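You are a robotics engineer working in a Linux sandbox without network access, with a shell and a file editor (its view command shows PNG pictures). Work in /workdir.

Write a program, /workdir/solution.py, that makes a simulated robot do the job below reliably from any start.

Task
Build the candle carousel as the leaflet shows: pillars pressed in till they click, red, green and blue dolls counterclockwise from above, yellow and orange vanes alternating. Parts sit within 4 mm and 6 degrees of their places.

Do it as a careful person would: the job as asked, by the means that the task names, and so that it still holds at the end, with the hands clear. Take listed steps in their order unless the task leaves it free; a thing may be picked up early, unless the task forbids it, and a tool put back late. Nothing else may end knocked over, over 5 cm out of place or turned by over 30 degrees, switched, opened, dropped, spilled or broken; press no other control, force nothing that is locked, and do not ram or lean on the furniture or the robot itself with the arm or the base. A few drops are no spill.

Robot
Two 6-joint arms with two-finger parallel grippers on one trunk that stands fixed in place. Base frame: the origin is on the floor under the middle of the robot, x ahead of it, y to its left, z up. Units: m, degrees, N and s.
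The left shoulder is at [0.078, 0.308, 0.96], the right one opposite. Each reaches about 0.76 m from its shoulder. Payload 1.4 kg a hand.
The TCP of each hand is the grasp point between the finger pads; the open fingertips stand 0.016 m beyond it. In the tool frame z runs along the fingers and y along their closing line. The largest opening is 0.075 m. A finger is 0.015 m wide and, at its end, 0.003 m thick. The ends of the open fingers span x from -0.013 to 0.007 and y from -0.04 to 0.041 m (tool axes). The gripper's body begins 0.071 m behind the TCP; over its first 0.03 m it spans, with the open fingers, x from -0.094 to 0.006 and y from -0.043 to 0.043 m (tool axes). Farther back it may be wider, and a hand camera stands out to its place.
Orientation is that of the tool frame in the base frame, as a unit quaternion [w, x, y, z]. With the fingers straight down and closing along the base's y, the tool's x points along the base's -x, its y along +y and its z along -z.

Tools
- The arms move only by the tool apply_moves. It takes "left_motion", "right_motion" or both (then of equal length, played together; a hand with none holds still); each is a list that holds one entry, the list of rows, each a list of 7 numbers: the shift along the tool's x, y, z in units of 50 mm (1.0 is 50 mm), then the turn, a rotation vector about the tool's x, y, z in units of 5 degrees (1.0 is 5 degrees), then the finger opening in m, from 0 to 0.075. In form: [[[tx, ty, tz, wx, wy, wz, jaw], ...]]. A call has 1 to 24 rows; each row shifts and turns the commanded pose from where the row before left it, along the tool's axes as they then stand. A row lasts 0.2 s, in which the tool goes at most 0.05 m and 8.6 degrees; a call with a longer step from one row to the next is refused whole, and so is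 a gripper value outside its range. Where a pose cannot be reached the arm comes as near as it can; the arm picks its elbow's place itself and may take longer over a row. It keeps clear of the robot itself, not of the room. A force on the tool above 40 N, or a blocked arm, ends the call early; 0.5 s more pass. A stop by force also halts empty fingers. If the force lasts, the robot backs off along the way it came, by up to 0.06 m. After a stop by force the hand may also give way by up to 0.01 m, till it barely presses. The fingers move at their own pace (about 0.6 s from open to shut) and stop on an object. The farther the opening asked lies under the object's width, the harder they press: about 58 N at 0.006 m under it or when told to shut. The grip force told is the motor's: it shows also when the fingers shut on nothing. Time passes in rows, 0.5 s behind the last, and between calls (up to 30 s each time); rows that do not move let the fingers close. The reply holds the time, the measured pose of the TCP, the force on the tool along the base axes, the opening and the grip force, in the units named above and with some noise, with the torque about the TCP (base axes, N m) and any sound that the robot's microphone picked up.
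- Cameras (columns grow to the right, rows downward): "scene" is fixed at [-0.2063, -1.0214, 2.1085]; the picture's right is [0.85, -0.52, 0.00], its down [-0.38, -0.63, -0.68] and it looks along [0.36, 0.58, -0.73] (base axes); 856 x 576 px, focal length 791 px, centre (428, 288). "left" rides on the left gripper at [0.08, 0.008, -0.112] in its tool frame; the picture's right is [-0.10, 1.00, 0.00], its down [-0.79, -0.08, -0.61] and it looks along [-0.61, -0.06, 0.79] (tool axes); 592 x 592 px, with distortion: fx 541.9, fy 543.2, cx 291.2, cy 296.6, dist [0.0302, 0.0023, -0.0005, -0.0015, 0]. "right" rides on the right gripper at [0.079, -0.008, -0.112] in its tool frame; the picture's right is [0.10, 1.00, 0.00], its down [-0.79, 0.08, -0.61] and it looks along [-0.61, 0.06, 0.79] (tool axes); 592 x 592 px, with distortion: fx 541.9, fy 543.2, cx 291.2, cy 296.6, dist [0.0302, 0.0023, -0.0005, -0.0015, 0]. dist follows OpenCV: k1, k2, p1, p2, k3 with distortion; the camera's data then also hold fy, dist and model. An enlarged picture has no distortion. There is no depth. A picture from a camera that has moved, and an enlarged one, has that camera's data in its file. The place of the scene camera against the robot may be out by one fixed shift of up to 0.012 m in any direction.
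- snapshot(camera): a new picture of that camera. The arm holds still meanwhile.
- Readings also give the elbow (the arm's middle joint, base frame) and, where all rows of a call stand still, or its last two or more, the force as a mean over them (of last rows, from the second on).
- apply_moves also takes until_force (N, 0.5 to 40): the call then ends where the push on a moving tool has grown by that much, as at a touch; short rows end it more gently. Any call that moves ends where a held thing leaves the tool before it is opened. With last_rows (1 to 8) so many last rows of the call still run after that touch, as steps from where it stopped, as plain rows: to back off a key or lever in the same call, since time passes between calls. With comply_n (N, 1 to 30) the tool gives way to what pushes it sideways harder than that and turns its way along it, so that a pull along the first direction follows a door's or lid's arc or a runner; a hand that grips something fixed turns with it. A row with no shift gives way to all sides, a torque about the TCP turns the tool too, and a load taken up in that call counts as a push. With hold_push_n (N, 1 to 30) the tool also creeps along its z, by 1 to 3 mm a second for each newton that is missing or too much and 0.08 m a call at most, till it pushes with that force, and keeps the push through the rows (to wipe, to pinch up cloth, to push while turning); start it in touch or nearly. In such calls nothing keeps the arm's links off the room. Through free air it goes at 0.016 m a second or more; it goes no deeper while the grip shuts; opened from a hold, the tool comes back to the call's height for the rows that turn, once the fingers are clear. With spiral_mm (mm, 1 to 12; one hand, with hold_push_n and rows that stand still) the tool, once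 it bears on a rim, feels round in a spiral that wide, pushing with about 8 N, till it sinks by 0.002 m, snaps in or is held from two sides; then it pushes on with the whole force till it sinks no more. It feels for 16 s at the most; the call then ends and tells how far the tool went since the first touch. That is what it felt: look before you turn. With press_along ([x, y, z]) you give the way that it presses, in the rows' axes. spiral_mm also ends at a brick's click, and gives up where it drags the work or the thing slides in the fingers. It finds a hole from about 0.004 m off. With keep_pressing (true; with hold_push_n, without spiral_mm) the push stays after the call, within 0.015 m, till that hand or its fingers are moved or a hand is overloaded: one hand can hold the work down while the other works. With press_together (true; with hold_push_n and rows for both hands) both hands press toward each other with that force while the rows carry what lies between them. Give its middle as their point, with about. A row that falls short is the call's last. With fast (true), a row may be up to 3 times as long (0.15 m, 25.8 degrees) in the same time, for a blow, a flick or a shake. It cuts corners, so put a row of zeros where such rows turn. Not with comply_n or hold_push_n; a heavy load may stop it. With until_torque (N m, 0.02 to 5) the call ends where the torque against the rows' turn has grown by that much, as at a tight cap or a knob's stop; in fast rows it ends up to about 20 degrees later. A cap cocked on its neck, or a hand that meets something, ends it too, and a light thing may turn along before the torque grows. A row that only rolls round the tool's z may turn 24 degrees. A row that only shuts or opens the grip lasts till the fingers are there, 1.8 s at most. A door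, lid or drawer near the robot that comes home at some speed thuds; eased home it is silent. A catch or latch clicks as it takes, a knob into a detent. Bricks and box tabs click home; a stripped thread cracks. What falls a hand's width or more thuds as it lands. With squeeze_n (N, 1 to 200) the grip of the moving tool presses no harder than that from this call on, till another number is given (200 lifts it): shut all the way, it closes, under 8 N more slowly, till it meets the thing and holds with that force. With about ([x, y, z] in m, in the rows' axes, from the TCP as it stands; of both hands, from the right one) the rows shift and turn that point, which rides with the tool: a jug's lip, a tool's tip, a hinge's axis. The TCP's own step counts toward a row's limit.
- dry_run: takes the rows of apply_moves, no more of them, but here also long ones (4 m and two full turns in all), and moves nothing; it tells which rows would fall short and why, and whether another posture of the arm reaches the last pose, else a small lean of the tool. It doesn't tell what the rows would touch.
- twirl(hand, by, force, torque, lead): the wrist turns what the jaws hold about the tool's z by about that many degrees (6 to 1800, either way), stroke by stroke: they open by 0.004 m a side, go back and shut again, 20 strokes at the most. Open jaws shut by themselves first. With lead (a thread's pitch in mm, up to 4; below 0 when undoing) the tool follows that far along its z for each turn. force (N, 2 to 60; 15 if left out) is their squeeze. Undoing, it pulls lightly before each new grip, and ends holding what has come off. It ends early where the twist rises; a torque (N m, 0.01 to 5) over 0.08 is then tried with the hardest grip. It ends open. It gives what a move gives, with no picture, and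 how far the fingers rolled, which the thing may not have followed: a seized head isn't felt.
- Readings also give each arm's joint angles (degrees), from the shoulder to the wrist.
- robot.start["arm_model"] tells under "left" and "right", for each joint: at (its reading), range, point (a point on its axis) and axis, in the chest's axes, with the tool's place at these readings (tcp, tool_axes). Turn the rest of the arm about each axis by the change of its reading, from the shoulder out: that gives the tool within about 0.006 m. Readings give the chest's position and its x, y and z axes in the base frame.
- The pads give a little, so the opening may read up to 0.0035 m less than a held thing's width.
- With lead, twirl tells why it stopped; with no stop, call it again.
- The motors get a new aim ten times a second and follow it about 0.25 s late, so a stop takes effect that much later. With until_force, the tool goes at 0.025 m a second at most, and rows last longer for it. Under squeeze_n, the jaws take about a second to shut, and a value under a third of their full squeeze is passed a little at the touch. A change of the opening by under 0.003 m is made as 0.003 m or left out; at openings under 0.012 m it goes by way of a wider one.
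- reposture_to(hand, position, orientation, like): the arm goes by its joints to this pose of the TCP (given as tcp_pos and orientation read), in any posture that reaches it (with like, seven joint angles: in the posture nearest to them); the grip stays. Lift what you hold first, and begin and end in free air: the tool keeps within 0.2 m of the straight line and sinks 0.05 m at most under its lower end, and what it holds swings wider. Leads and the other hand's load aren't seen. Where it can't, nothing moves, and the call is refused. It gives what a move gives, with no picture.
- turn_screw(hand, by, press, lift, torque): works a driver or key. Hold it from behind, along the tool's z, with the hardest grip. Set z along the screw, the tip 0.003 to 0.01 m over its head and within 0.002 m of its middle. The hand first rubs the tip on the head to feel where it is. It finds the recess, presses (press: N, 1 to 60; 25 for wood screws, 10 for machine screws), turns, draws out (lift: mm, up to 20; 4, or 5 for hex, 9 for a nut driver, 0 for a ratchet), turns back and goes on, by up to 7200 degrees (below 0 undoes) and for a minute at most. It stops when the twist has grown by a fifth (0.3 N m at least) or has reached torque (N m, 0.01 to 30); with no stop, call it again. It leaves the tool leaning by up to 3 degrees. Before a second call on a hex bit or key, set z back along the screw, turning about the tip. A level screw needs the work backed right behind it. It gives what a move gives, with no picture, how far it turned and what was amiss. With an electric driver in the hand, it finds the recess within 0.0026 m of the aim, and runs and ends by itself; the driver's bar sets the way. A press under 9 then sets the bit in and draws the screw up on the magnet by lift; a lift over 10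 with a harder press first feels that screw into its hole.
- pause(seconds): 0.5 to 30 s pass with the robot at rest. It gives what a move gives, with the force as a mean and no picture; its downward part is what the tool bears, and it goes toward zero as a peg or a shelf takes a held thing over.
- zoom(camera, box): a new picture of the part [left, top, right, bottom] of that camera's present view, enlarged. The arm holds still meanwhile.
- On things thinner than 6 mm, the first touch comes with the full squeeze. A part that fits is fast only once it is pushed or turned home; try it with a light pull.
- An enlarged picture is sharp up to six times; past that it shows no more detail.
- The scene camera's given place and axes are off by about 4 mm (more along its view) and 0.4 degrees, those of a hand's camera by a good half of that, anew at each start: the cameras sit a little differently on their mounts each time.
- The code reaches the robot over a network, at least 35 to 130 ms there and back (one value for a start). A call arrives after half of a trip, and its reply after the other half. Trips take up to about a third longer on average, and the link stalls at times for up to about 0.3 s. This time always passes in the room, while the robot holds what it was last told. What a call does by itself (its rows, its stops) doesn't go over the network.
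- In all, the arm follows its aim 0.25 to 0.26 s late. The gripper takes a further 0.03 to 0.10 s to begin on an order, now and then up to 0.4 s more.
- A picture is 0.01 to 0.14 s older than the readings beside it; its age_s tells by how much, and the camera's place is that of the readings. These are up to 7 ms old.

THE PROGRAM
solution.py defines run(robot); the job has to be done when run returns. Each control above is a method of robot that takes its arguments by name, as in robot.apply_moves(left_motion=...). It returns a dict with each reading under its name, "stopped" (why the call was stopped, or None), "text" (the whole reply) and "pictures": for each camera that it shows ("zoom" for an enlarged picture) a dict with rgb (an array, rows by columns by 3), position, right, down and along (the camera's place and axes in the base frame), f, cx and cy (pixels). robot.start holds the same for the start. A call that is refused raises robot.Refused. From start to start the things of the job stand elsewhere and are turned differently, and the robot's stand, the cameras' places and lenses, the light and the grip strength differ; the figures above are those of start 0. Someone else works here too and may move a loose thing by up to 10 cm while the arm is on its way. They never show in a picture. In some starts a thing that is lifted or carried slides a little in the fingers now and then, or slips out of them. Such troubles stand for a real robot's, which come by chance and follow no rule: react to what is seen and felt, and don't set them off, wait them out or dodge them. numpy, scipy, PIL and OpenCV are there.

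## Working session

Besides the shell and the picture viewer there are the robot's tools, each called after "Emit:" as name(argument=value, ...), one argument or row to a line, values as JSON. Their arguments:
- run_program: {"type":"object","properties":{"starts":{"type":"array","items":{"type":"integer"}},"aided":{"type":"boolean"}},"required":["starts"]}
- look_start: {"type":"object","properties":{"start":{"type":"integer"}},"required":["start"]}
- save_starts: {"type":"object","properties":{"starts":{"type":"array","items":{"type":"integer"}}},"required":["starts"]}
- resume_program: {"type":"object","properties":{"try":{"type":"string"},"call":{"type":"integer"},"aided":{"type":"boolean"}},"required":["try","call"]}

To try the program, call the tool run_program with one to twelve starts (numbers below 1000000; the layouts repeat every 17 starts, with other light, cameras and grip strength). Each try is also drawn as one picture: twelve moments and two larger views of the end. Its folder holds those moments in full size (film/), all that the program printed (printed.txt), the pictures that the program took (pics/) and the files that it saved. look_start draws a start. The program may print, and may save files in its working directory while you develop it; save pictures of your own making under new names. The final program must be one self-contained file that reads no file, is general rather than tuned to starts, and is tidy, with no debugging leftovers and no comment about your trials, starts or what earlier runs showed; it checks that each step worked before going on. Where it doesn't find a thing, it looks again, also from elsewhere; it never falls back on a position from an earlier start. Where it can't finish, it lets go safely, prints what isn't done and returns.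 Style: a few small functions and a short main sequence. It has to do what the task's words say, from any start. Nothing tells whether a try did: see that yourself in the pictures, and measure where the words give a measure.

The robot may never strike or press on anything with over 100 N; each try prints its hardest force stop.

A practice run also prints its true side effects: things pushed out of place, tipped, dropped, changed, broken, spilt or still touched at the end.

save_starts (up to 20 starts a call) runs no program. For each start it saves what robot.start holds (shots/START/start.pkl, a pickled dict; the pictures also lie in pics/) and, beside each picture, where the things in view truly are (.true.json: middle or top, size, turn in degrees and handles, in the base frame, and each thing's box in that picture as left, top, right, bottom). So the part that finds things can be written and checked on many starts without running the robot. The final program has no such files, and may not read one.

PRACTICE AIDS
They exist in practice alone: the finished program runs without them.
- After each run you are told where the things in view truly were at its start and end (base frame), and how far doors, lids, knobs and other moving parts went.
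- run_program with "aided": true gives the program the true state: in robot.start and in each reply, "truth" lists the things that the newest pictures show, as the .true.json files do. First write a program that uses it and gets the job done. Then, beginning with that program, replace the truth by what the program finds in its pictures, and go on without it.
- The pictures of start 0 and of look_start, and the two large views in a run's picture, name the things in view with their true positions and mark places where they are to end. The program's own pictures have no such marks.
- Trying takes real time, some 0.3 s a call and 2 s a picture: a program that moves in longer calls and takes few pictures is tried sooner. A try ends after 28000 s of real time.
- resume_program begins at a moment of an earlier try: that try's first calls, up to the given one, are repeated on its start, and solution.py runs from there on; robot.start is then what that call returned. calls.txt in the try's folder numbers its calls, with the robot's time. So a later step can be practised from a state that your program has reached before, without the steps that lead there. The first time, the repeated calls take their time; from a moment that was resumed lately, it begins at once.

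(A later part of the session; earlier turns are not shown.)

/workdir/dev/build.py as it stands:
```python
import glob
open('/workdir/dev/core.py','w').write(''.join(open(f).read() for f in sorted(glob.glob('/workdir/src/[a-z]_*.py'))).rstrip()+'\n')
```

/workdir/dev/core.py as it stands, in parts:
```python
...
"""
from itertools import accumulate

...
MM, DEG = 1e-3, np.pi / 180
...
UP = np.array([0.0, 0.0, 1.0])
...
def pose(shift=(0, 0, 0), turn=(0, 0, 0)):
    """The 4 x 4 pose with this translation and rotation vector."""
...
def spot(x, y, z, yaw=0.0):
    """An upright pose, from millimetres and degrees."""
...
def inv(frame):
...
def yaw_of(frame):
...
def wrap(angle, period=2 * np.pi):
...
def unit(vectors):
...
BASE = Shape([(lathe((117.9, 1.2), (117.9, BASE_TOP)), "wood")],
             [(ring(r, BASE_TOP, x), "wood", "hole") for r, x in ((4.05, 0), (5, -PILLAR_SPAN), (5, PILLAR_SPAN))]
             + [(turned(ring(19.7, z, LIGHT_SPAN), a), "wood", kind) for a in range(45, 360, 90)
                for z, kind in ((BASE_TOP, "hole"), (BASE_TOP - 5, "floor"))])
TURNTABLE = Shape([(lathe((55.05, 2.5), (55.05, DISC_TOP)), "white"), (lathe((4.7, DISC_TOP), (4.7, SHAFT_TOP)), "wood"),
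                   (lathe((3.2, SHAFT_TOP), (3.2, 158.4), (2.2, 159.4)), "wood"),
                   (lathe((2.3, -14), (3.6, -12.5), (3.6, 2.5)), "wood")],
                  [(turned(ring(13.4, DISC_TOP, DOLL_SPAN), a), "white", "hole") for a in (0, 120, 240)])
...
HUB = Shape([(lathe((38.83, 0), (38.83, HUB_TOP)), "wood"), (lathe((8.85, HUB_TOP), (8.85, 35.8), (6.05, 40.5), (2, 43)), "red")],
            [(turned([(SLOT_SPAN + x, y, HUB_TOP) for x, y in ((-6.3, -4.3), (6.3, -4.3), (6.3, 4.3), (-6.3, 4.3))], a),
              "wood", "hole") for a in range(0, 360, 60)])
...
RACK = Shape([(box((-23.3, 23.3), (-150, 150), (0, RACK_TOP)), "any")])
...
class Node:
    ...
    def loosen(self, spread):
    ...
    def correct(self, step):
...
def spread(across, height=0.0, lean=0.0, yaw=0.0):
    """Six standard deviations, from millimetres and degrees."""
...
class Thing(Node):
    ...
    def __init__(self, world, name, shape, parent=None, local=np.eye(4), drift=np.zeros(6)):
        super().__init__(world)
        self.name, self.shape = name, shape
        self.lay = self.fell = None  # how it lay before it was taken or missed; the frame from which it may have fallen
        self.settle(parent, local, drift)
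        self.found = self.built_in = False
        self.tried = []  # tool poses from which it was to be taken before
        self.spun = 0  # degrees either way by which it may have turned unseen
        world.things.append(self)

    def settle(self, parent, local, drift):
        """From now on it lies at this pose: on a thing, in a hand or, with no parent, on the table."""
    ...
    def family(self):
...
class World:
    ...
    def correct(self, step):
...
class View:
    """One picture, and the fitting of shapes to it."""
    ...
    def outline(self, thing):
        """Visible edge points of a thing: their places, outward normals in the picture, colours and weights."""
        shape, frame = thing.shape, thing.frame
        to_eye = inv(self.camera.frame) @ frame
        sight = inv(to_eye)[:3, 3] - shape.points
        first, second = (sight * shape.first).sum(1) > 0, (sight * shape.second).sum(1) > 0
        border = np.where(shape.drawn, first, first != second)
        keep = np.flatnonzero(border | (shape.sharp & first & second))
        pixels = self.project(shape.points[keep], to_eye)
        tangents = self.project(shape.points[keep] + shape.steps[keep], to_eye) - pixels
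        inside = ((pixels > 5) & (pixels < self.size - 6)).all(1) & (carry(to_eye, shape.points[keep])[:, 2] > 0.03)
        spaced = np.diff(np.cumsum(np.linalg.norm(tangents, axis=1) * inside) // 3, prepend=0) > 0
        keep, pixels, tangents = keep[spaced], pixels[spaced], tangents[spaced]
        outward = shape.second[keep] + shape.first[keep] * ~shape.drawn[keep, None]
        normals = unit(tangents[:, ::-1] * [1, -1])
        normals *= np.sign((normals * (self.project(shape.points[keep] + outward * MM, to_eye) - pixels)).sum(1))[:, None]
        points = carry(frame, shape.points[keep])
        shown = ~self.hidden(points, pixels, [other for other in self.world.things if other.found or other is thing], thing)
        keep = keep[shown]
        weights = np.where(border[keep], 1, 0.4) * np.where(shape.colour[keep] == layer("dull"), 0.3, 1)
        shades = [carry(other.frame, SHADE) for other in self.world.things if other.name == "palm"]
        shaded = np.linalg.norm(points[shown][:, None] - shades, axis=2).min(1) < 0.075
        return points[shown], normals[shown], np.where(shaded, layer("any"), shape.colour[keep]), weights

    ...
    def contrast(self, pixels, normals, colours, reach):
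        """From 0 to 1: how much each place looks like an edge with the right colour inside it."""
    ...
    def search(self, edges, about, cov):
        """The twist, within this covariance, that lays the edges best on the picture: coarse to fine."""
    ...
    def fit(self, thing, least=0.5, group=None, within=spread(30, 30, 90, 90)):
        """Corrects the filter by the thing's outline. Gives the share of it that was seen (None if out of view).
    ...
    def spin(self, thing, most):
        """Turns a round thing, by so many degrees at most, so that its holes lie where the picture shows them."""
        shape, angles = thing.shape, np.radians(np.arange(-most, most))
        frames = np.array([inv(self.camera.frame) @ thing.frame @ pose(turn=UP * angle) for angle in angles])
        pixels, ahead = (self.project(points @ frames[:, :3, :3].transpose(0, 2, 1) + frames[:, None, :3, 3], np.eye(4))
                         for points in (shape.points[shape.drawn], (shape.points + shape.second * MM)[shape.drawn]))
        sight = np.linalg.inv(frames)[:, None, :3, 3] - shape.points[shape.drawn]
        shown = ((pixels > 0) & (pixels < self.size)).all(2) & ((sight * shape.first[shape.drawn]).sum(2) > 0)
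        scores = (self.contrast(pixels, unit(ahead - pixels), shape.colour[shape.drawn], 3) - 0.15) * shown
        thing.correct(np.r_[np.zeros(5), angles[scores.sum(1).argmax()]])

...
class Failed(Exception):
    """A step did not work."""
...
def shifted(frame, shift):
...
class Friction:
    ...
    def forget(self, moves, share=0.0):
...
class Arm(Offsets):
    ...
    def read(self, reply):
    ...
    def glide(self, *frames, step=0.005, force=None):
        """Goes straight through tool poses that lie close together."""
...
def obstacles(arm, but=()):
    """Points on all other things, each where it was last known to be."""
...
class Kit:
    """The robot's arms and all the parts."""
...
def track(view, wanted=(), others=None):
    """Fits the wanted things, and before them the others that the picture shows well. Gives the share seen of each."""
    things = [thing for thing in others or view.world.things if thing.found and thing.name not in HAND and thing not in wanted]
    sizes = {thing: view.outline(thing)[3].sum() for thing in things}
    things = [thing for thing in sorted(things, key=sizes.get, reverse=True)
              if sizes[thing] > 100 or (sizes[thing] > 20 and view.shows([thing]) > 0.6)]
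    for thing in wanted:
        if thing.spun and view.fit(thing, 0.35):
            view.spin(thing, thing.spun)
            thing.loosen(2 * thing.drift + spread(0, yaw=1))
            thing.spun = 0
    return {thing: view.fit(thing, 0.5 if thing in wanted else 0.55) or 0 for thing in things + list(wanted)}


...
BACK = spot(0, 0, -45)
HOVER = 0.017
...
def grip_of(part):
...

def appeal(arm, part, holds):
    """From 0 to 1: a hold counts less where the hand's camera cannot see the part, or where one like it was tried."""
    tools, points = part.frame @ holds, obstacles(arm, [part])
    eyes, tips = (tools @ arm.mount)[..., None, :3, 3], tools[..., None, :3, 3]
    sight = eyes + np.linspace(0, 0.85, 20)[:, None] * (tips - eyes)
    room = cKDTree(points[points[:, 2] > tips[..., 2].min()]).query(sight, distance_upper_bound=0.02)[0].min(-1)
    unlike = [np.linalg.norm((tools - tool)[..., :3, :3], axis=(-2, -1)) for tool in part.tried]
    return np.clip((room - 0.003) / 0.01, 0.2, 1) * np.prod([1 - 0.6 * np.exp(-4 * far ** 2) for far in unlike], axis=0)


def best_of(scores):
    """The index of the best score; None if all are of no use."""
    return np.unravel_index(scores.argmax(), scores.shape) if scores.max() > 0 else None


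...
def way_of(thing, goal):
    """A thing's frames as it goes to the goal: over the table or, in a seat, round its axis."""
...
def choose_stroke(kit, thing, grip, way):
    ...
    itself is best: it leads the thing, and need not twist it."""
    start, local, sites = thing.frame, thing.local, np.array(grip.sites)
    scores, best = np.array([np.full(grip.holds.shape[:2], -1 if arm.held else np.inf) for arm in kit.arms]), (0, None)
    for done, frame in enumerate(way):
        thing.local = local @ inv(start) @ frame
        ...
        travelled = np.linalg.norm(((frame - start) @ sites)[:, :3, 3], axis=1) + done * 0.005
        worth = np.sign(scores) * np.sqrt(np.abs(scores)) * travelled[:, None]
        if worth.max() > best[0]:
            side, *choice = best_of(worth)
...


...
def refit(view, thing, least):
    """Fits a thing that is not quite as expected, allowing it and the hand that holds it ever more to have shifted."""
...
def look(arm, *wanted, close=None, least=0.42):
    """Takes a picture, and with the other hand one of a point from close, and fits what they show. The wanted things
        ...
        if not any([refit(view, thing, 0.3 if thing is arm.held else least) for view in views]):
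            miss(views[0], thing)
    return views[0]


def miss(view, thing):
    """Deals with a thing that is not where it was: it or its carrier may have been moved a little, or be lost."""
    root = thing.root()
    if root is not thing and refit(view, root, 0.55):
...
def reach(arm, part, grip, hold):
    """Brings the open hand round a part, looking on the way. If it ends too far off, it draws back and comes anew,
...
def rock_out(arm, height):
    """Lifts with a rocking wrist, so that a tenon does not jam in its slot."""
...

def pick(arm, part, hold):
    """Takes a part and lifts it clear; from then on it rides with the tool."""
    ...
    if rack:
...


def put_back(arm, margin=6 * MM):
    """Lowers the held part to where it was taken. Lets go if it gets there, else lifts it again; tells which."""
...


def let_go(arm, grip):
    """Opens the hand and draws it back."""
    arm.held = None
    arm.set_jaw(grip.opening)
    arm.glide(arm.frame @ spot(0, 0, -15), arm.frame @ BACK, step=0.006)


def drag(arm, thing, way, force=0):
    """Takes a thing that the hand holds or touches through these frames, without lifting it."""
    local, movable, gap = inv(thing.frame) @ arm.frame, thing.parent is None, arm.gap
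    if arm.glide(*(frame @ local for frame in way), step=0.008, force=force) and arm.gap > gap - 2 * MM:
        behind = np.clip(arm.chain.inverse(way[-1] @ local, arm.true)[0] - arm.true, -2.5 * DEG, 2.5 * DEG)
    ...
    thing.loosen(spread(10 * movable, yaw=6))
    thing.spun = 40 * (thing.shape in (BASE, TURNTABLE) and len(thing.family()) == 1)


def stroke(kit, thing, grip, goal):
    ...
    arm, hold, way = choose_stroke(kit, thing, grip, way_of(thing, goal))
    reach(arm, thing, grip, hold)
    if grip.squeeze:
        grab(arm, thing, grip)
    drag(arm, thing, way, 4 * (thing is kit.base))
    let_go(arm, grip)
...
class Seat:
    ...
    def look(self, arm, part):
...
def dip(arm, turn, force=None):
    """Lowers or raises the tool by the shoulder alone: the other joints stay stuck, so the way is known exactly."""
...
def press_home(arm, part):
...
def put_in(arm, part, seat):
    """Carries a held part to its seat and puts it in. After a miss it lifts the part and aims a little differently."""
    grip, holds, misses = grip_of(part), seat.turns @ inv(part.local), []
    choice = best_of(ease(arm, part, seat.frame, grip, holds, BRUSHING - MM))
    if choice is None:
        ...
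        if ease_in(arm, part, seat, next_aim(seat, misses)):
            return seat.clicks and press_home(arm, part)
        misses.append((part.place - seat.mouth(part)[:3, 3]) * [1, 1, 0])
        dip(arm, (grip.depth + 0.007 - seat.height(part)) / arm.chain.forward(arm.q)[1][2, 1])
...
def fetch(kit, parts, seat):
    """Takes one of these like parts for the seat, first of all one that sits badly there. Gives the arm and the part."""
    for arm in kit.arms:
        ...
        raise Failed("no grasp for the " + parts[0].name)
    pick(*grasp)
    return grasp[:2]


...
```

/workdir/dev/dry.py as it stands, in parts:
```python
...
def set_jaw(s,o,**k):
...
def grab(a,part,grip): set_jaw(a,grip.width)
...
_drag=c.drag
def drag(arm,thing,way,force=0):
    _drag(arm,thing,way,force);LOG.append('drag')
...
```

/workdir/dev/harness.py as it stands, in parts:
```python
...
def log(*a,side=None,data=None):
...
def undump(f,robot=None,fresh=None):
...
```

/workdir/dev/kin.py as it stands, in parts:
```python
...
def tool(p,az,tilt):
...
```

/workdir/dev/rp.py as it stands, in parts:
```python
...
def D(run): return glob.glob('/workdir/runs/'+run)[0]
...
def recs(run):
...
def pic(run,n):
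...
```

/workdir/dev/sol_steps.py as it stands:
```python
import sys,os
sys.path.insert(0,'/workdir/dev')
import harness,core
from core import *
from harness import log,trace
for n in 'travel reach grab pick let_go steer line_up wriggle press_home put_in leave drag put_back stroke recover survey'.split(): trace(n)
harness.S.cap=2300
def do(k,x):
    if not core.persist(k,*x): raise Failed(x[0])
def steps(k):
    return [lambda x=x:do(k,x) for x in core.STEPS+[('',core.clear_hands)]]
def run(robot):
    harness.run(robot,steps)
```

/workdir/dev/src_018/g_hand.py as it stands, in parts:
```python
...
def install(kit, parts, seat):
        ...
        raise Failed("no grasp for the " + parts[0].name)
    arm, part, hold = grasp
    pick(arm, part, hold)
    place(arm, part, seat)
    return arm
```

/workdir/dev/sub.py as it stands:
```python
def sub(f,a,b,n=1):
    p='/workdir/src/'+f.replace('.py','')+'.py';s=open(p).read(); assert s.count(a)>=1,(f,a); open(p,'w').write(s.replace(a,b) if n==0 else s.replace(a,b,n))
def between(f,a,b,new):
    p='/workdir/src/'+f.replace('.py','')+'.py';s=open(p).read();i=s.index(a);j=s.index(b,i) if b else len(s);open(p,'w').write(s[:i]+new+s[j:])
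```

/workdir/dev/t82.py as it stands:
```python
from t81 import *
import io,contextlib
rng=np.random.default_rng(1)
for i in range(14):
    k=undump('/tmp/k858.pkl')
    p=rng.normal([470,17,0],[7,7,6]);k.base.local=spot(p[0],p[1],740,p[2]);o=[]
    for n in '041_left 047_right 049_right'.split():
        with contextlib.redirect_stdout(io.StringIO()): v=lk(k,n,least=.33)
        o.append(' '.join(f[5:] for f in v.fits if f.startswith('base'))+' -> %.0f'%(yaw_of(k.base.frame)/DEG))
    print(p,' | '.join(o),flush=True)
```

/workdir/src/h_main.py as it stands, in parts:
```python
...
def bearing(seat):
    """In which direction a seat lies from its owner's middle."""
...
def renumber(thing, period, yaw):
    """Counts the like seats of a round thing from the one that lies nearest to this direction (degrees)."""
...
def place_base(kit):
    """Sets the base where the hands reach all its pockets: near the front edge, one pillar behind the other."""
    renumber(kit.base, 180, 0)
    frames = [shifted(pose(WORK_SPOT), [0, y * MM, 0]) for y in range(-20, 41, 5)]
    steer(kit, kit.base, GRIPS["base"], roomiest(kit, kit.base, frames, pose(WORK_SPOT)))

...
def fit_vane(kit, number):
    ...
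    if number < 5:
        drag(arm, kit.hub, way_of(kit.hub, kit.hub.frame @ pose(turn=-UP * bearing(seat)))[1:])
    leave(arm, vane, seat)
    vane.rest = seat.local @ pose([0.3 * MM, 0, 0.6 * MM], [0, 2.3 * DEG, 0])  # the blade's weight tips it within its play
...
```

View /tmp/v/a.png

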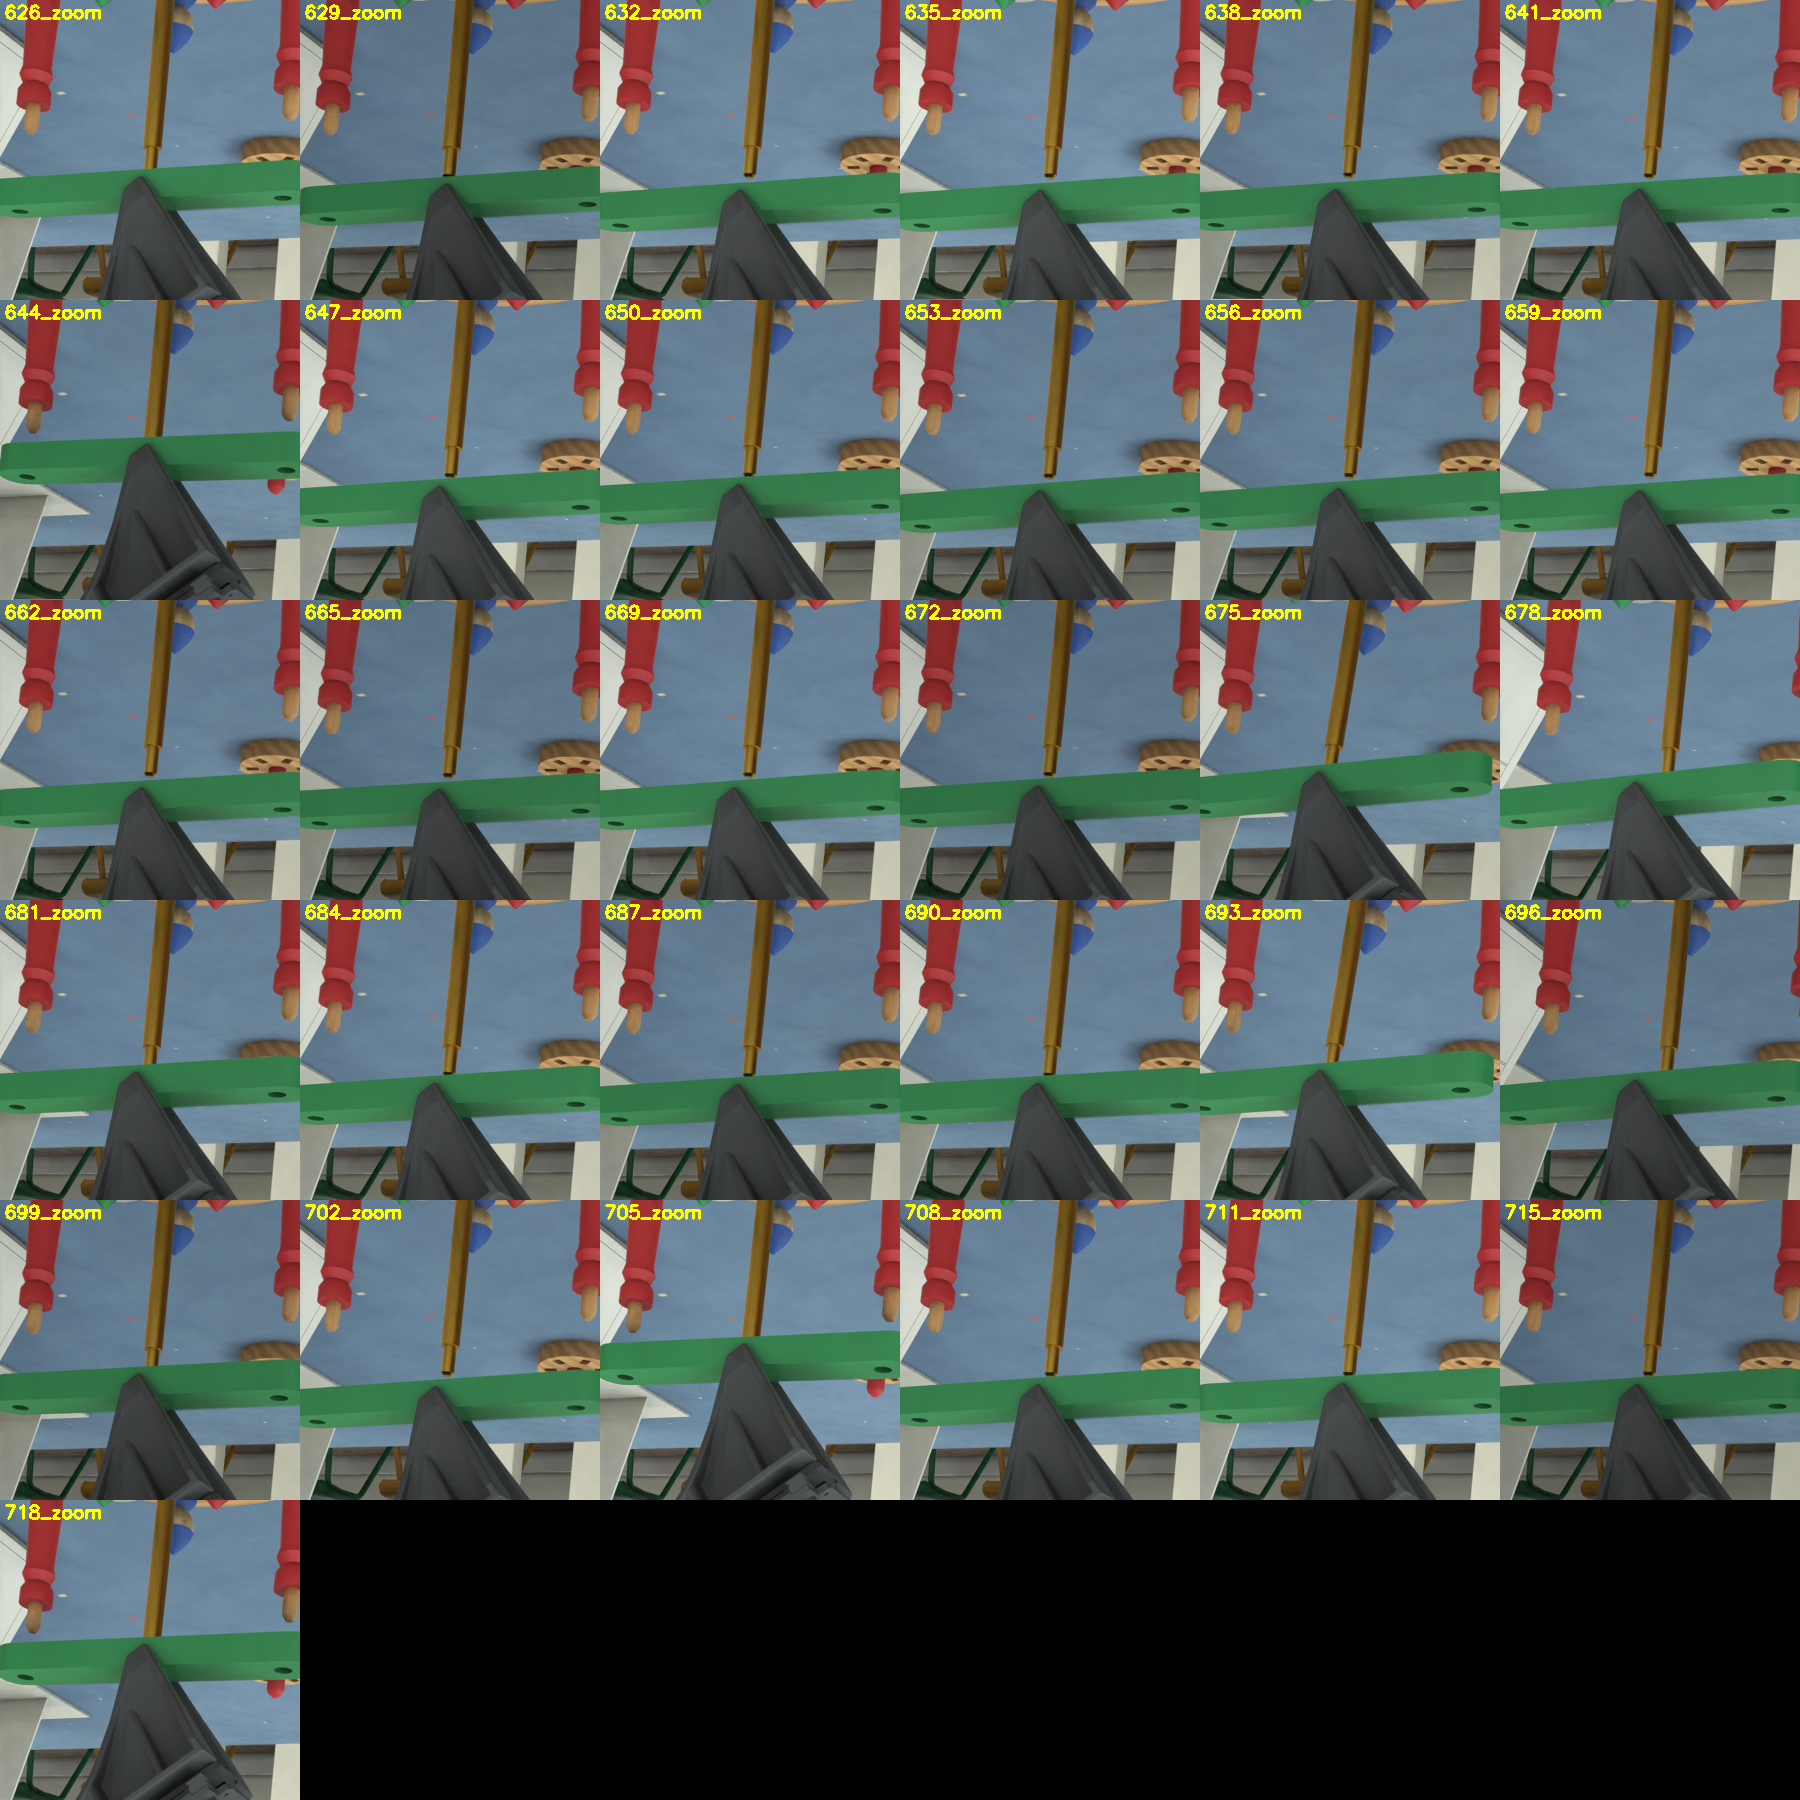

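```bash
cd /workdir/dev; cp -r ../src src_030; cat > ed12.py <<'E'
from sub import *
sub('a_geom','from itertools import accumulate','from contextlib import suppress\nfrom itertools import accumulate')
sub('c_world','''self.spun = 0  # degrees either way by which it may have turned unseen''','''self.spun = 0  # degrees either way by which it may have turned unseen; so long its holes are left out of fits''')
sub('c_world','''border = np.where(shape.drawn, first, first != second)''','''border = np.where(shape.drawn, first & (not thing.spun), first != second)''')
sub('c_world','''        scores = (self.contrast(pixels, unit(ahead - pixels), shape.colour[shape.drawn], 3) - 0.15) * shown
        thing.correct(np.r_[np.zeros(5), angles[scores.sum(1).argmax()]])''','''        scores = ((self.contrast(pixels, unit(ahead - pixels), shape.colour[shape.drawn], 3) - 0.15) * shown).sum(1)
        log('   spin', thing.name, most, angles[scores.argmax()] / DEG, scores.max(), data=scores)
        thing.correct(np.r_[np.zeros(5), angles[scores.argmax()]])
        thing.spun = 0''')
between('e_kit','''    for thing in wanted:
        if thing.spun and''','''    return {thing: view.fit''','')
sub('g_hand','''            miss(views[0], thing)
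''','''            miss(views[0], thing)
    for thing in [thing for thing in wanted if thing.spun]:
        views[0].spin(thing, thing.spun)
        for view in views:
            thing.loosen(thing.drift + spread(0, yaw=1))
            view.fit(thing)
''')
E
PYTHONPATH=.:$PYTHONPATH python3 ed12.py; python3 build.py; cat > t86.py <<'E'
from rp import *
import re
SC=[]
core.log=lambda *a,**k:SC.append(k['data']) if 'spin' in a[0] else None
def redo(run,n,name,fresh,zoom,force=None):
    k=undump(D(run)+'/st/%04d.pkl'%n,fresh=fresh);t=getattr(k,name)
    if force: t.spun=force
    if not t.spun: return
    p,h=pic(run,n);a=getattr(k,h);a.view=lambda point=None:View(p,a.camera)
    if zoom: p2,_=pic(run,n+1);a.other.view=lambda point=None:View(p2,a.other.camera)
    y0=yaw_of(t.frame);SC.clear();most=t.spun
    try: look(a,t,close=t.place if zoom else None)
    except Failed as e: return str(e)
    s=SC[-1];b=s.argmax();rest=s[np.abs((np.arange(len(s))-b+most)%(2*most)-most)>10]
    return wrap(yaw_of(t.frame)-y0)/DEG,yaw_of(t.frame)/DEG,s.max(),rest.max(),s[len(s)//2]
if __name__=='__main__':
  for d in sorted(glob.glob('/workdir/runs/'+sys.argv[1]+'*')):
    run=os.path.basename(d);L=open(d+'/log.txt').read().split('\n');N=[(r[0],r[1]) for r in recs(run) if r[1] in('snapshot','zoom')];o=[]
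    class R: start=globals()['start'](run)
    fresh=Kit(R)
    for i,l in enumerate(L):
        m=re.search(r'^ *(\d+) .* (?:leave|drag) \w+ (base|turntable|hub)$',l)
        if m and not('drag' in l and 'hub' in l):
            nx=[x for x in N if x[0]>int(m.group(1))];zoom=nx[1][1]=='zoom';r=redo(run,nx[0][0],m.group(2),fresh,zoom)
            if r is None: continue
            if isinstance(r,str): o.append(r);continue
            later=yaw_of(getattr(undump(d+'/st/%04d.pkl'%nx[1+zoom][0],fresh=fresh),m.group(2)).frame)/DEG
            o.append('%s by%.0f diff%.1f [%.0f/%.0f]'%(m.group(2)[:3],r[0],wrap(r[1]-later,{'base':180,'turntable':120,'hub':60}[m.group(2)]),r[2],r[3]))
    print(run[-3:],' | '.join(o),flush=True)
E
(python3 t86.py 029 > /tmp/o1 & python3 t86.py 028 > /tmp/o2; wait; cat /tmp/o1 /tmp/o2); python3 t82.py
```

```text
680 bas by1 diff0.0 [143/11] | tur by-30 diff0.1 [77/19] | hub by0 diff-0.0 [113/33]
681 bas by9 diff-0.1 [164/52] | bas by4 diff-0.0 [204/41] | tur by-30 diff0.1 [33/-4] | hub by0 diff0.0 [121/26]
682 bas by-1 diff0.0 [177/27] | tur by-30 diff0.1 [43/-4] | hub by0 diff0.0 [122/31]
683 bas by2 diff-0.0 [168/38] | tur by-29 diff0.0 [24/-3] | hub by0 diff0.0 [118/24]
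685 bas by3 diff-0.0 [163/24] | tur by-30 diff0.1 [39/-7] | hub by0 diff0.2 [108/25]
686 bas by2 diff-0.0 [190/57] | tur by-29 diff0.0 [39/2] | hub by-0 diff0.0 [104/25]
687 bas by0 diff0.0 [154/25] | tur by-29 diff0.1 [37/10] | hub by-0 diff0.1 [122/31]
688 bas by-6 diff0.0 [159/11] | tur by-30 diff0.1 [33/6] | hub by1 diff-0.0 [115/29]
690 bas by-4 diff-0.1 [168/7] | tur by-29 diff0.1 [35/2] | hub by0 diff-0.1 [106/27]
691 bas by-10 diff0.0 [161/14] | bas by-2 diff-0.0 [213/50] | tur by-29 diff0.1 [45/7] | hub by0 diff0.2 [111/26]
692 bas by-3 diff0.0 [182/13] | tur by-30 diff0.1 [41/-2] | hub by0 diff0.0 [122/28]
693 bas by6 diff0.0 [175/28] | tur by-30 diff0.0 [29/-6] | hub by0 diff0.0 [117/23]
510 bas by-0 diff0.0 [153/9]
511 bas by11 diff0.0 [146/37] | bas by2 diff0.0 [202/26] | tur by-30 diff0.0 [43/-0] | hub by0 diff0.1 [122/27]
512 bas by-3 diff-0.0 [179/23] | tur by-30 diff0.1 [42/-2] | hub by0 diff0.1 [120/29]
513 bas by9 diff0.0 [158/9] | bas by2 diff-0.0 [175/15] | tur by-29 diff0.1 [56/-1] | hub by0 diff-0.1 [118/25]
514 bas by-2 diff0.0 [159/18] | tur by-30 diff0.0 [43/0] | hub by0 diff-0.1 [123/28]
518 bas by-13 diff-0.0 [142/7] | bas by-2 diff-0.0 [172/3] | tur by-30 diff0.1 [25/-3]
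519 bas by-4 diff-0.0 [175/39] | tur by-29 diff0.1 [47/8] | hub by-0 diff0.0 [110/25]
522 bas by-3 diff0.0 [168/8] | tur by-30 diff0.0 [26/-8]
524 bas by-11 diff-0.0 [156/6] | bas by1 diff-0.0 [187/8] | tur by-26 diff0.1 [25/-4] | hub by0 diff0.0 [122/27]
525 bas by5 diff-0.1 [184/27] | tur by-29 diff0.1 [58/7] | hub by0 diff-0.1 [115/31]
526 bas by11 diff-0.1 [165/16] | bas by2 diff-0.0 [176/-0] | tur by-30 diff0.1 [75/12] | hub by0 diff-0.0 [117/22]
541 bas by-10 diff-0.0 [144/14] | bas by-3 diff-0.0 [195/12] | tur by-29 diff0.1 [39/7] | hub by0 diff-0.0 [120/26]
[472.4  22.8   2. ] 0.95 0.81 -> -24 | 0.81 -> -24 | 0.81 -> -24
[460.9  23.3   2.7] 0.96 0.81 -> -24 | 0.81 -> -24 | 0.81 -> -24
[466.2  21.1   2.2] 0.95 0.81 -> -24 | 0.81 -> -24 | 0.82 -> -24
[472.1  17.2   3.3] 0.95 0.80 -> -24 | 0.81 -> -24 | 0.81 -> -24
[464.8  15.9  -2.9] 0.95 0.80 -> -24 | 0.81 -> -24 | 0.81 -> -24
[474.2  17.3  -1.8] 0.95 0.80 -> -24 | 0.81 -> -24 | 0.80 -> -24
[464.5  15.2   0. ] 0.95 0.80 -> -24 | 0.81 -> -24 | 0.81 -> -24
[468.1  26.1   6. ] 0.95 0.80 -> -24 | 0.81 -> -24 | 0.81 -> -24
[451.    3.8  -1. ] 0.95 0.81 -> -24 | 0.81 -> -24 | 0.81 -> -24
[467.   18.5   1.3] 0.95 0.81 -> -24 | 0.82 -> -24 | 0.82 -> -24
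[484.8   9.2  -2.3] 0.95 0.80 -> -24 | 0.81 -> -24 | 0.81 -> -24
[484.3  21.5   4. ] 0.95 0.80 -> -23 | 0.81 -> -24 | 0.81 -> -24
[466.4   5.5   1. ] 0.95 0.81 -> -24 | 0.81 -> -24 | 0.81 -> -24
[470.8   8.4  -4.1] 0.95 0.81 -> -24 | 0.81 -> -24 | 0.81 -> -24
```

```bash
cd /workdir/dev; cat > t87.py <<'E'
from t86 import *
for d in sorted(glob.glob('/workdir/runs/'+sys.argv[1]+'*')):
    run=os.path.basename(d);L=open(d+'/log.txt').read().split('\n');N=[(r[0],r[1]) for r in recs(run) if r[1] in('snapshot','zoom')];o=[]
    class R: start=globals()['start'](run)
    fresh=Kit(R)
    for i,l in enumerate(L):
        m=re.search(r'^ *(\d+) .* (put_in|reach) \w+ (base|turntable|pillar|tea light)$',l)
        if m and (m.group(2)=='reach')==(m.group(3)=='base'):
            nx=[x for x in N if x[0]>int(m.group(1))];zoom=nx[1][1]=='zoom';r=redo(run,nx[0][0],'base',fresh,zoom,40)
            o.append(r if isinstance(r,str) else '%s %.0f [%.0f/%.0f]'%(m.group(3)[:3],r[0],r[2],r[3]))
    print(run[-3:],' | '.join(o),flush=True)
E
(python3 t87.py 029 > /tmp/o1 & python3 t87.py 028 > /tmp/o2; wait; cat /tmp/o1 /tmp/o2)
```

```text
680 bas -0 [178/23] | tur 0 [129/23] | pil 0 [145/33] | pil 0 [8/5] | tea -0 [176/42] | tea 0 [59/11] | tea 0 [50/-0] | tea -0 [6/6] | tea -0 [146/42] | tea 0 [60/3]
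681 bas 0 [177/26] | bas -0 [191/32] | bas 0 [217/45] | tur 0 [104/24] | pil 0 [168/25] | pil 19 [27/17] | tea 0 [178/39] | tea -0 [94/29] | tea 0 [35/10] | tea -0 [41/15] | tea -0 [55/25]
682 bas -0 [185/23] | tur 0 [91/20] | pil 0 [173/60] | pil 5 [20/15] | tea -0 [33/11] | tea 0 [85/0] | tea -0 [27/-30] | tea -0 [39/6] | tea -0 [84/-7]
683 bas 0 [172/15] | tur 0 [83/-0] | pil 0 [157/35] | pil 0 [49/21] | tea 0 [36/4] | tea 0 [83/36] | tea 0 [30/4] | tea -0 [102/-9] | tea -0 [62/30]
685 bas 0 [156/10] | tur 0 [74/20] | pil 0 [153/71] | pil 5 [9/8] | tea -0 [203/49] | tea 0 [91/25] | tea 0 [46/-6] | tea -0 [38/6] | tea 0 [29/7]
686 bas 1 [199/38] | tur 0 [73/5] | pil 0 [173/36] | pil -0 [12/9] | tea 0 [183/38] | tea -0 [71/6] | tea 0 [43/-3] | tea 0 [53/7] | tea 0 [68/37]
687 bas 0 [168/30] | tur 1 [159/16] | pil 0 [156/49] | pil 27 [8/5] | tea 0 [183/11] | tea -0 [65/4] | tea 0 [26/-6] | tea -0 [115/-6] | tea -0 [32/-2]
688 bas -0 [195/20] | tur 13 [27/20] | pil 0 [151/42] | pil 0 [29/2] | tea 0 [38/-7] | tea 0 [45/-6] | tea -0 [29/-16] | tea -0 [47/-8] | tea -0 [48/-7]
690 bas 0 [167/19] | tur 0 [143/16] | pil -0 [169/36] | pil 0 [2/0] | tea -0 [35/2] | tea -0 [42/20] | tea 0 [30/-7] | tea -0 [44/-21] | tea 0 [52/15]
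691 bas -0 [198/37] | bas 0 [200/38] | tur 0 [66/12] | pil 0 [187/39] | pil 0 [9/8] | tea -0 [153/5] | tea -0 [77/-2] | tea -0 [52/28] | tea -0 [46/16] | tea 0 [82/39]
692 bas -0 [161/24] | tur 0 [58/27] | pil -0 [175/40] | pil 0 [36/19] | tea 0 [70/-25] | tea -0 [43/23] | tea 0 [36/4] | tea -0 [40/8] | tea -0 [66/23]
693 bas 0 [182/9] | tur 0 [120/19] | pil 0 [176/38] | pil 0 [21/2] | tea 0 [158/24] | tea -0 [91/11] | tea 0 [31/1] | tea -0 [88/-17] | tea 0 [43/9]
510 bas -0 [187/31] | tur -0 [385/73]
511 bas 0 [154/8] | bas 0 [209/23] | tur 0 [149/10] | pil 0 [203/50] | pil 31 [5/4] | tea -0 [174/23] | tea -0 [73/24] | tea 0 [27/2] | tea 0 [84/-0] | tea 0 [63/24]
512 bas -0 [190/16] | tur 1 [33/12] | pil 0 [160/47] | pil 0 [4/2] | tea -0 [23/7] | tea 0 [48/-15] | tea -0 [55/-18] | tea -0 [43/4] | tea 0 [59/11]
513 bas 0 [160/1] | bas 0 [206/28] | tur 0 [99/1] | pil 0 [168/73] | pil 26 [23/19] | tea -0 [40/2] | tea -0 [79/43] | tea -10 [37/35] | tea 0 [37/13] | tea 0 [68/47]
514 bas -0 [151/14] | tur 0 [58/5] | pil -0 [160/34] | pil -0 [14/11] | tea 0 [43/-1] | tea -1 [36/5] | tea 0 [64/4] | tea 0 [51/-21] | tea 0 [83/18]
518 bas 0 [186/14] | bas 0 [215/25] | tur -0 [62/-1] | pil 0 [152/61] | pil 0 [29/0] | tea -0 [47/-2]
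519 bas -1 [177/17] | tur 0 [51/3] | pil -0 [145/29] | pil -0 [6/3] | tea -0 [52/9] | tea 0 [33/-8] | tea 0 [38/18] | tea -0 [42/0] | tea -0 [98/9]
522 bas -0 [144/18] | tur 0 [48/19] | pil 0 [216/5] | pil 0 [21/16] | tea 0 [86/-24]
524 bas -0 [188/27] | bas -0 [185/17] | tur -0 [119/29] | pil 0 [162/61] | pil 0 [12/10] | tea 0 [27/7] | tea 0 [97/3] | tea 0 [21/4] | tea -29 [15/14] | tea -0 [49/2]
525 bas 0 [194/21] | tur 0 [73/10] | pil -0 [114/36] | pil -0 [13/9] | tea 0 [163/34] | tea -0 [68/-14] | tea 0 [53/-13] | tea -0 [114/22] | tea 0 [81/12]
526 bas 1 [193/27] | bas 0 [197/27] | tur 0 [81/-9] | pil -0 [181/22] | pil -0 [9/8] | tea -0 [65/-23] | tea 0 [67/3] | tea 0 [36/-8] | tea -1 [55/-35] | tea -0 [66/3]
541 bas -0 [188/20] | bas -0 [184/15] | tur -0 [36/19] | pil -0 [239/34] | pil -0 [18/5] | tea 0 [47/1] | tea -0 [96/-2] | tea -0 [35/-12] | tea -0 [15/3] | tea -0 [66/4]
```

```bash
cd /workdir/dev; cat > ed13.py <<'E'
from sub import *
sub('c_world',"        log('   spin', thing.name, most, angles[scores.argmax()] / DEG, scores.max(), data=scores)\n","        log('   spin', thing.name, most, angles[scores.argmax()] / DEG, scores.max())\n")
sub('g_hand','''thing.spun = 40 * (thing.shape in (BASE, TURNTABLE) and len(thing.family()) == 1)''','''thing.spun = 40 * (thing.shape is BASE or thing.shape is TURNTABLE and len(thing.family()) == 1)''')
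sub('h_main','''    renumber(kit.base, 180, 0)
''','''    renumber(kit.base, 180, 0)
    kit.base.spun = 40
''')
between('f_plan','def appeal(','def best_of','''def novelty(part, holds):
    """From 0 to 1: a hold counts less where one like it was tried."""
    unlike = [np.linalg.norm((part.frame @ holds - tool)[..., :3, :3], axis=(-2, -1)) for tool in part.tried]
    return np.prod([1 - 0.6 * np.exp(-4 * far ** 2) for far in unlike], axis=0)


def appeal(arm, part, holds):
    """From 0 to 1: a hold counts less where the hand's camera cannot see the part, or where it is not new."""
    tools, points = part.frame @ holds, obstacles(arm, [part])
    eyes, tips = (tools @ arm.mount)[..., None, :3, 3], tools[..., None, :3, 3]
    sight = eyes + np.linspace(0, 0.85, 20)[:, None] * (tips - eyes)
    room = cKDTree(points[points[:, 2] > tips[..., 2].min()]).query(sight, distance_upper_bound=0.02)[0].min(-1)
    return np.clip((room - 0.003) / 0.01, 0.2, 1) * novelty(part, holds)


''')
sub('f_plan','''start, local, sites = thing.frame, thing.local, np.array(grip.sites)''','''start, local, sites, new = thing.frame, thing.local, np.array(grip.sites), novelty(thing, grip.holds)''')
sub('f_plan','''* travelled[:, None]
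''','''* travelled[:, None] * new
''')
between('g_hand','def pick(','def put_back','''def take(arm, part, hold):
    """Grips a part; from then on it rides with the tool."""
    grip = grip_of(part)
    part.tried.append(part.frame @ hold)
    reach(arm, part, grip, hold)
    local, keyed = inv(arm.frame) @ part.frame, len(grip.holds) < 3
    grab(arm, part, grip)
    local[1, 3] = 0
    arm.source, arm.held, arm.clicked, part.lay = arm.frame, part, False, (part.parent, part.local, part.drift)
    part.settle(arm, local, spread(0.3, 0.3, 0.4, 0.4 * keyed))
    part.loosen(3.3 * part.drift)


def lift(arm, part):
    """Lifts a part clear of where it was taken. If that was a slot, what has the slot has to stay behind."""
    grip, carrier = grip_of(part), part.lay[0]
    slotted = carrier is not None and carrier.shape in (RACK, HUB)
    if slotted:
        rock_out(arm, grip.depth + 0.002)
    else:
        arm.glide(shifted(arm.source, UP * (grip.depth + 0.002)), step=0.003, force=0)
    arm.glide(shifted(arm.source, UP * (grip.depth + HOVER)), force=0)
    arm.friction.forget(5)
    view = look(arm, part)
    if slotted and not refit(view, carrier, 0.52) and put_back(arm):
        raise Failed("the %s came along with the %s" % (carrier.name, part.name))


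''')
between('g_hand','def let_go(','def drag','''def let_go(arm, grip):
    """Opens the hand and draws it back or, where the arm is too stretched for that, up."""
    arm.held = None
    arm.set_jaw(grip.opening)
    try:
        arm.glide(arm.frame @ spot(0, 0, -15), arm.frame @ BACK, step=0.006)
    except Failed:
        dip(arm, -5 * DEG)


''')
sub('g_hand','''    reach(arm, thing, grip, hold)
    if grip.squeeze:
        grab(arm, thing, grip)
''','''    thing.tried.append(thing.frame @ hold)
    reach(arm, thing, grip, hold)
    if grip.squeeze:
        grab(arm, thing, grip)
    thing.tried.clear()
''')
sub('g_hand','''    """Takes one of these like parts for the seat, first of all one that sits badly there. Gives the arm and the part."""''','''    """Takes one of these like parts for the seat, first of all one that was left there unchecked; if that one sits
    well, it is not lifted. Gives the arm and the part."""''')
sub('g_hand','''    pick(*grasp)
    return grasp[:2]
''','''    arm, part, hold = grasp
    take(arm, part, hold)
    if not seat.holds(part):
        lift(arm, part)
    return arm, part
''')
sub('g_hand','''    grip, holds, misses = grip_of(part), seat.turns @ inv(part.local), []
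''','''    if seat.holds(part):
        return
    grip, holds, misses = grip_of(part), seat.turns @ inv(part.local), []
''')
sub('g_hand','''            return seat.clicks and press_home(arm, part)
''','''            return press_home(arm, part) if seat.clicks else None
''')
sub('h_main','''        drag(arm, kit.hub, way_of(kit.hub, kit.hub.frame @ pose(turn=-UP * bearing(seat)))[1:])
''','''        with suppress(Failed):  # then the next step turns the hub
            drag(arm, kit.hub, way_of(kit.hub, kit.hub.frame @ pose(turn=-UP * bearing(seat)))[1:])
''')
E
PYTHONPATH=.:$PYTHONPATH python3 ed13.py; sed -i 's/ grab pick / grab take lift /' sol_steps.py; python3 build.py; grep -n "pick(" ../src/*.py; (timeout 300 python3 dry.py 6 &  timeout 300 python3 dry.py 8; wait) 2>&1 | tail; for r in ../runs/029_* ../runs/028_*; do echo -n "$(basename $r | cut -c10-): "; awk '/put_in/{n=$5 $6;c=0} /dipped/{c++} /leave /{if(c>2)printf "%s=%d ",n,c}' $r/log.txt; echo; done
```

```text
6 |be |ba drag |tu L11t3 |do L9t9 |do drag L9t10 |do drag L7t10 |pi L11t0 |pi L10t6 |li L8t9 L6t7 |li R8t9 |li R6t2 |li R10t7 |br L6t4 L6t4 |hu L10t9 |va R7t8 drag |va R3t8 drag |va R3t8 drag |va R3t8 drag |va R3t8 drag |va R3t8 |pa 40s
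8 |be |ba drag |tu L11t3 |do L9t10 |do L8t10 |do drag drag L8t9 |pi L11t0 |pi L10t6 |li R8t1 L8t8 |li R7t9 |li R6t11 |li R10t7 |br L5t11 L5t11 |hu L10t7 |va R7t8 drag |va R3t8 drag |va R3t7 drag |va R3t8 drag |va R3t7 drag |va R3t7 |pa 50s
680: tealight=3 bridge=6 hub=3 
681: 
682: bridge=5 
683: bridge=9 yellowvane=4 
685: bridge=8 orangevane=3 
686: bridge=3 
687: bridge=3 
688: hub=8 
690: orangevane=3 
691: 
692: hub=6 
693: 
510: 
511: 
512: bridge=3 yellowvane=3 
513: tealight=3 
514: orangevane=3 
518: 
519: bridge=8 
522: 
524: 
525: 
526: bridge=3 
541: bridge=7 
```

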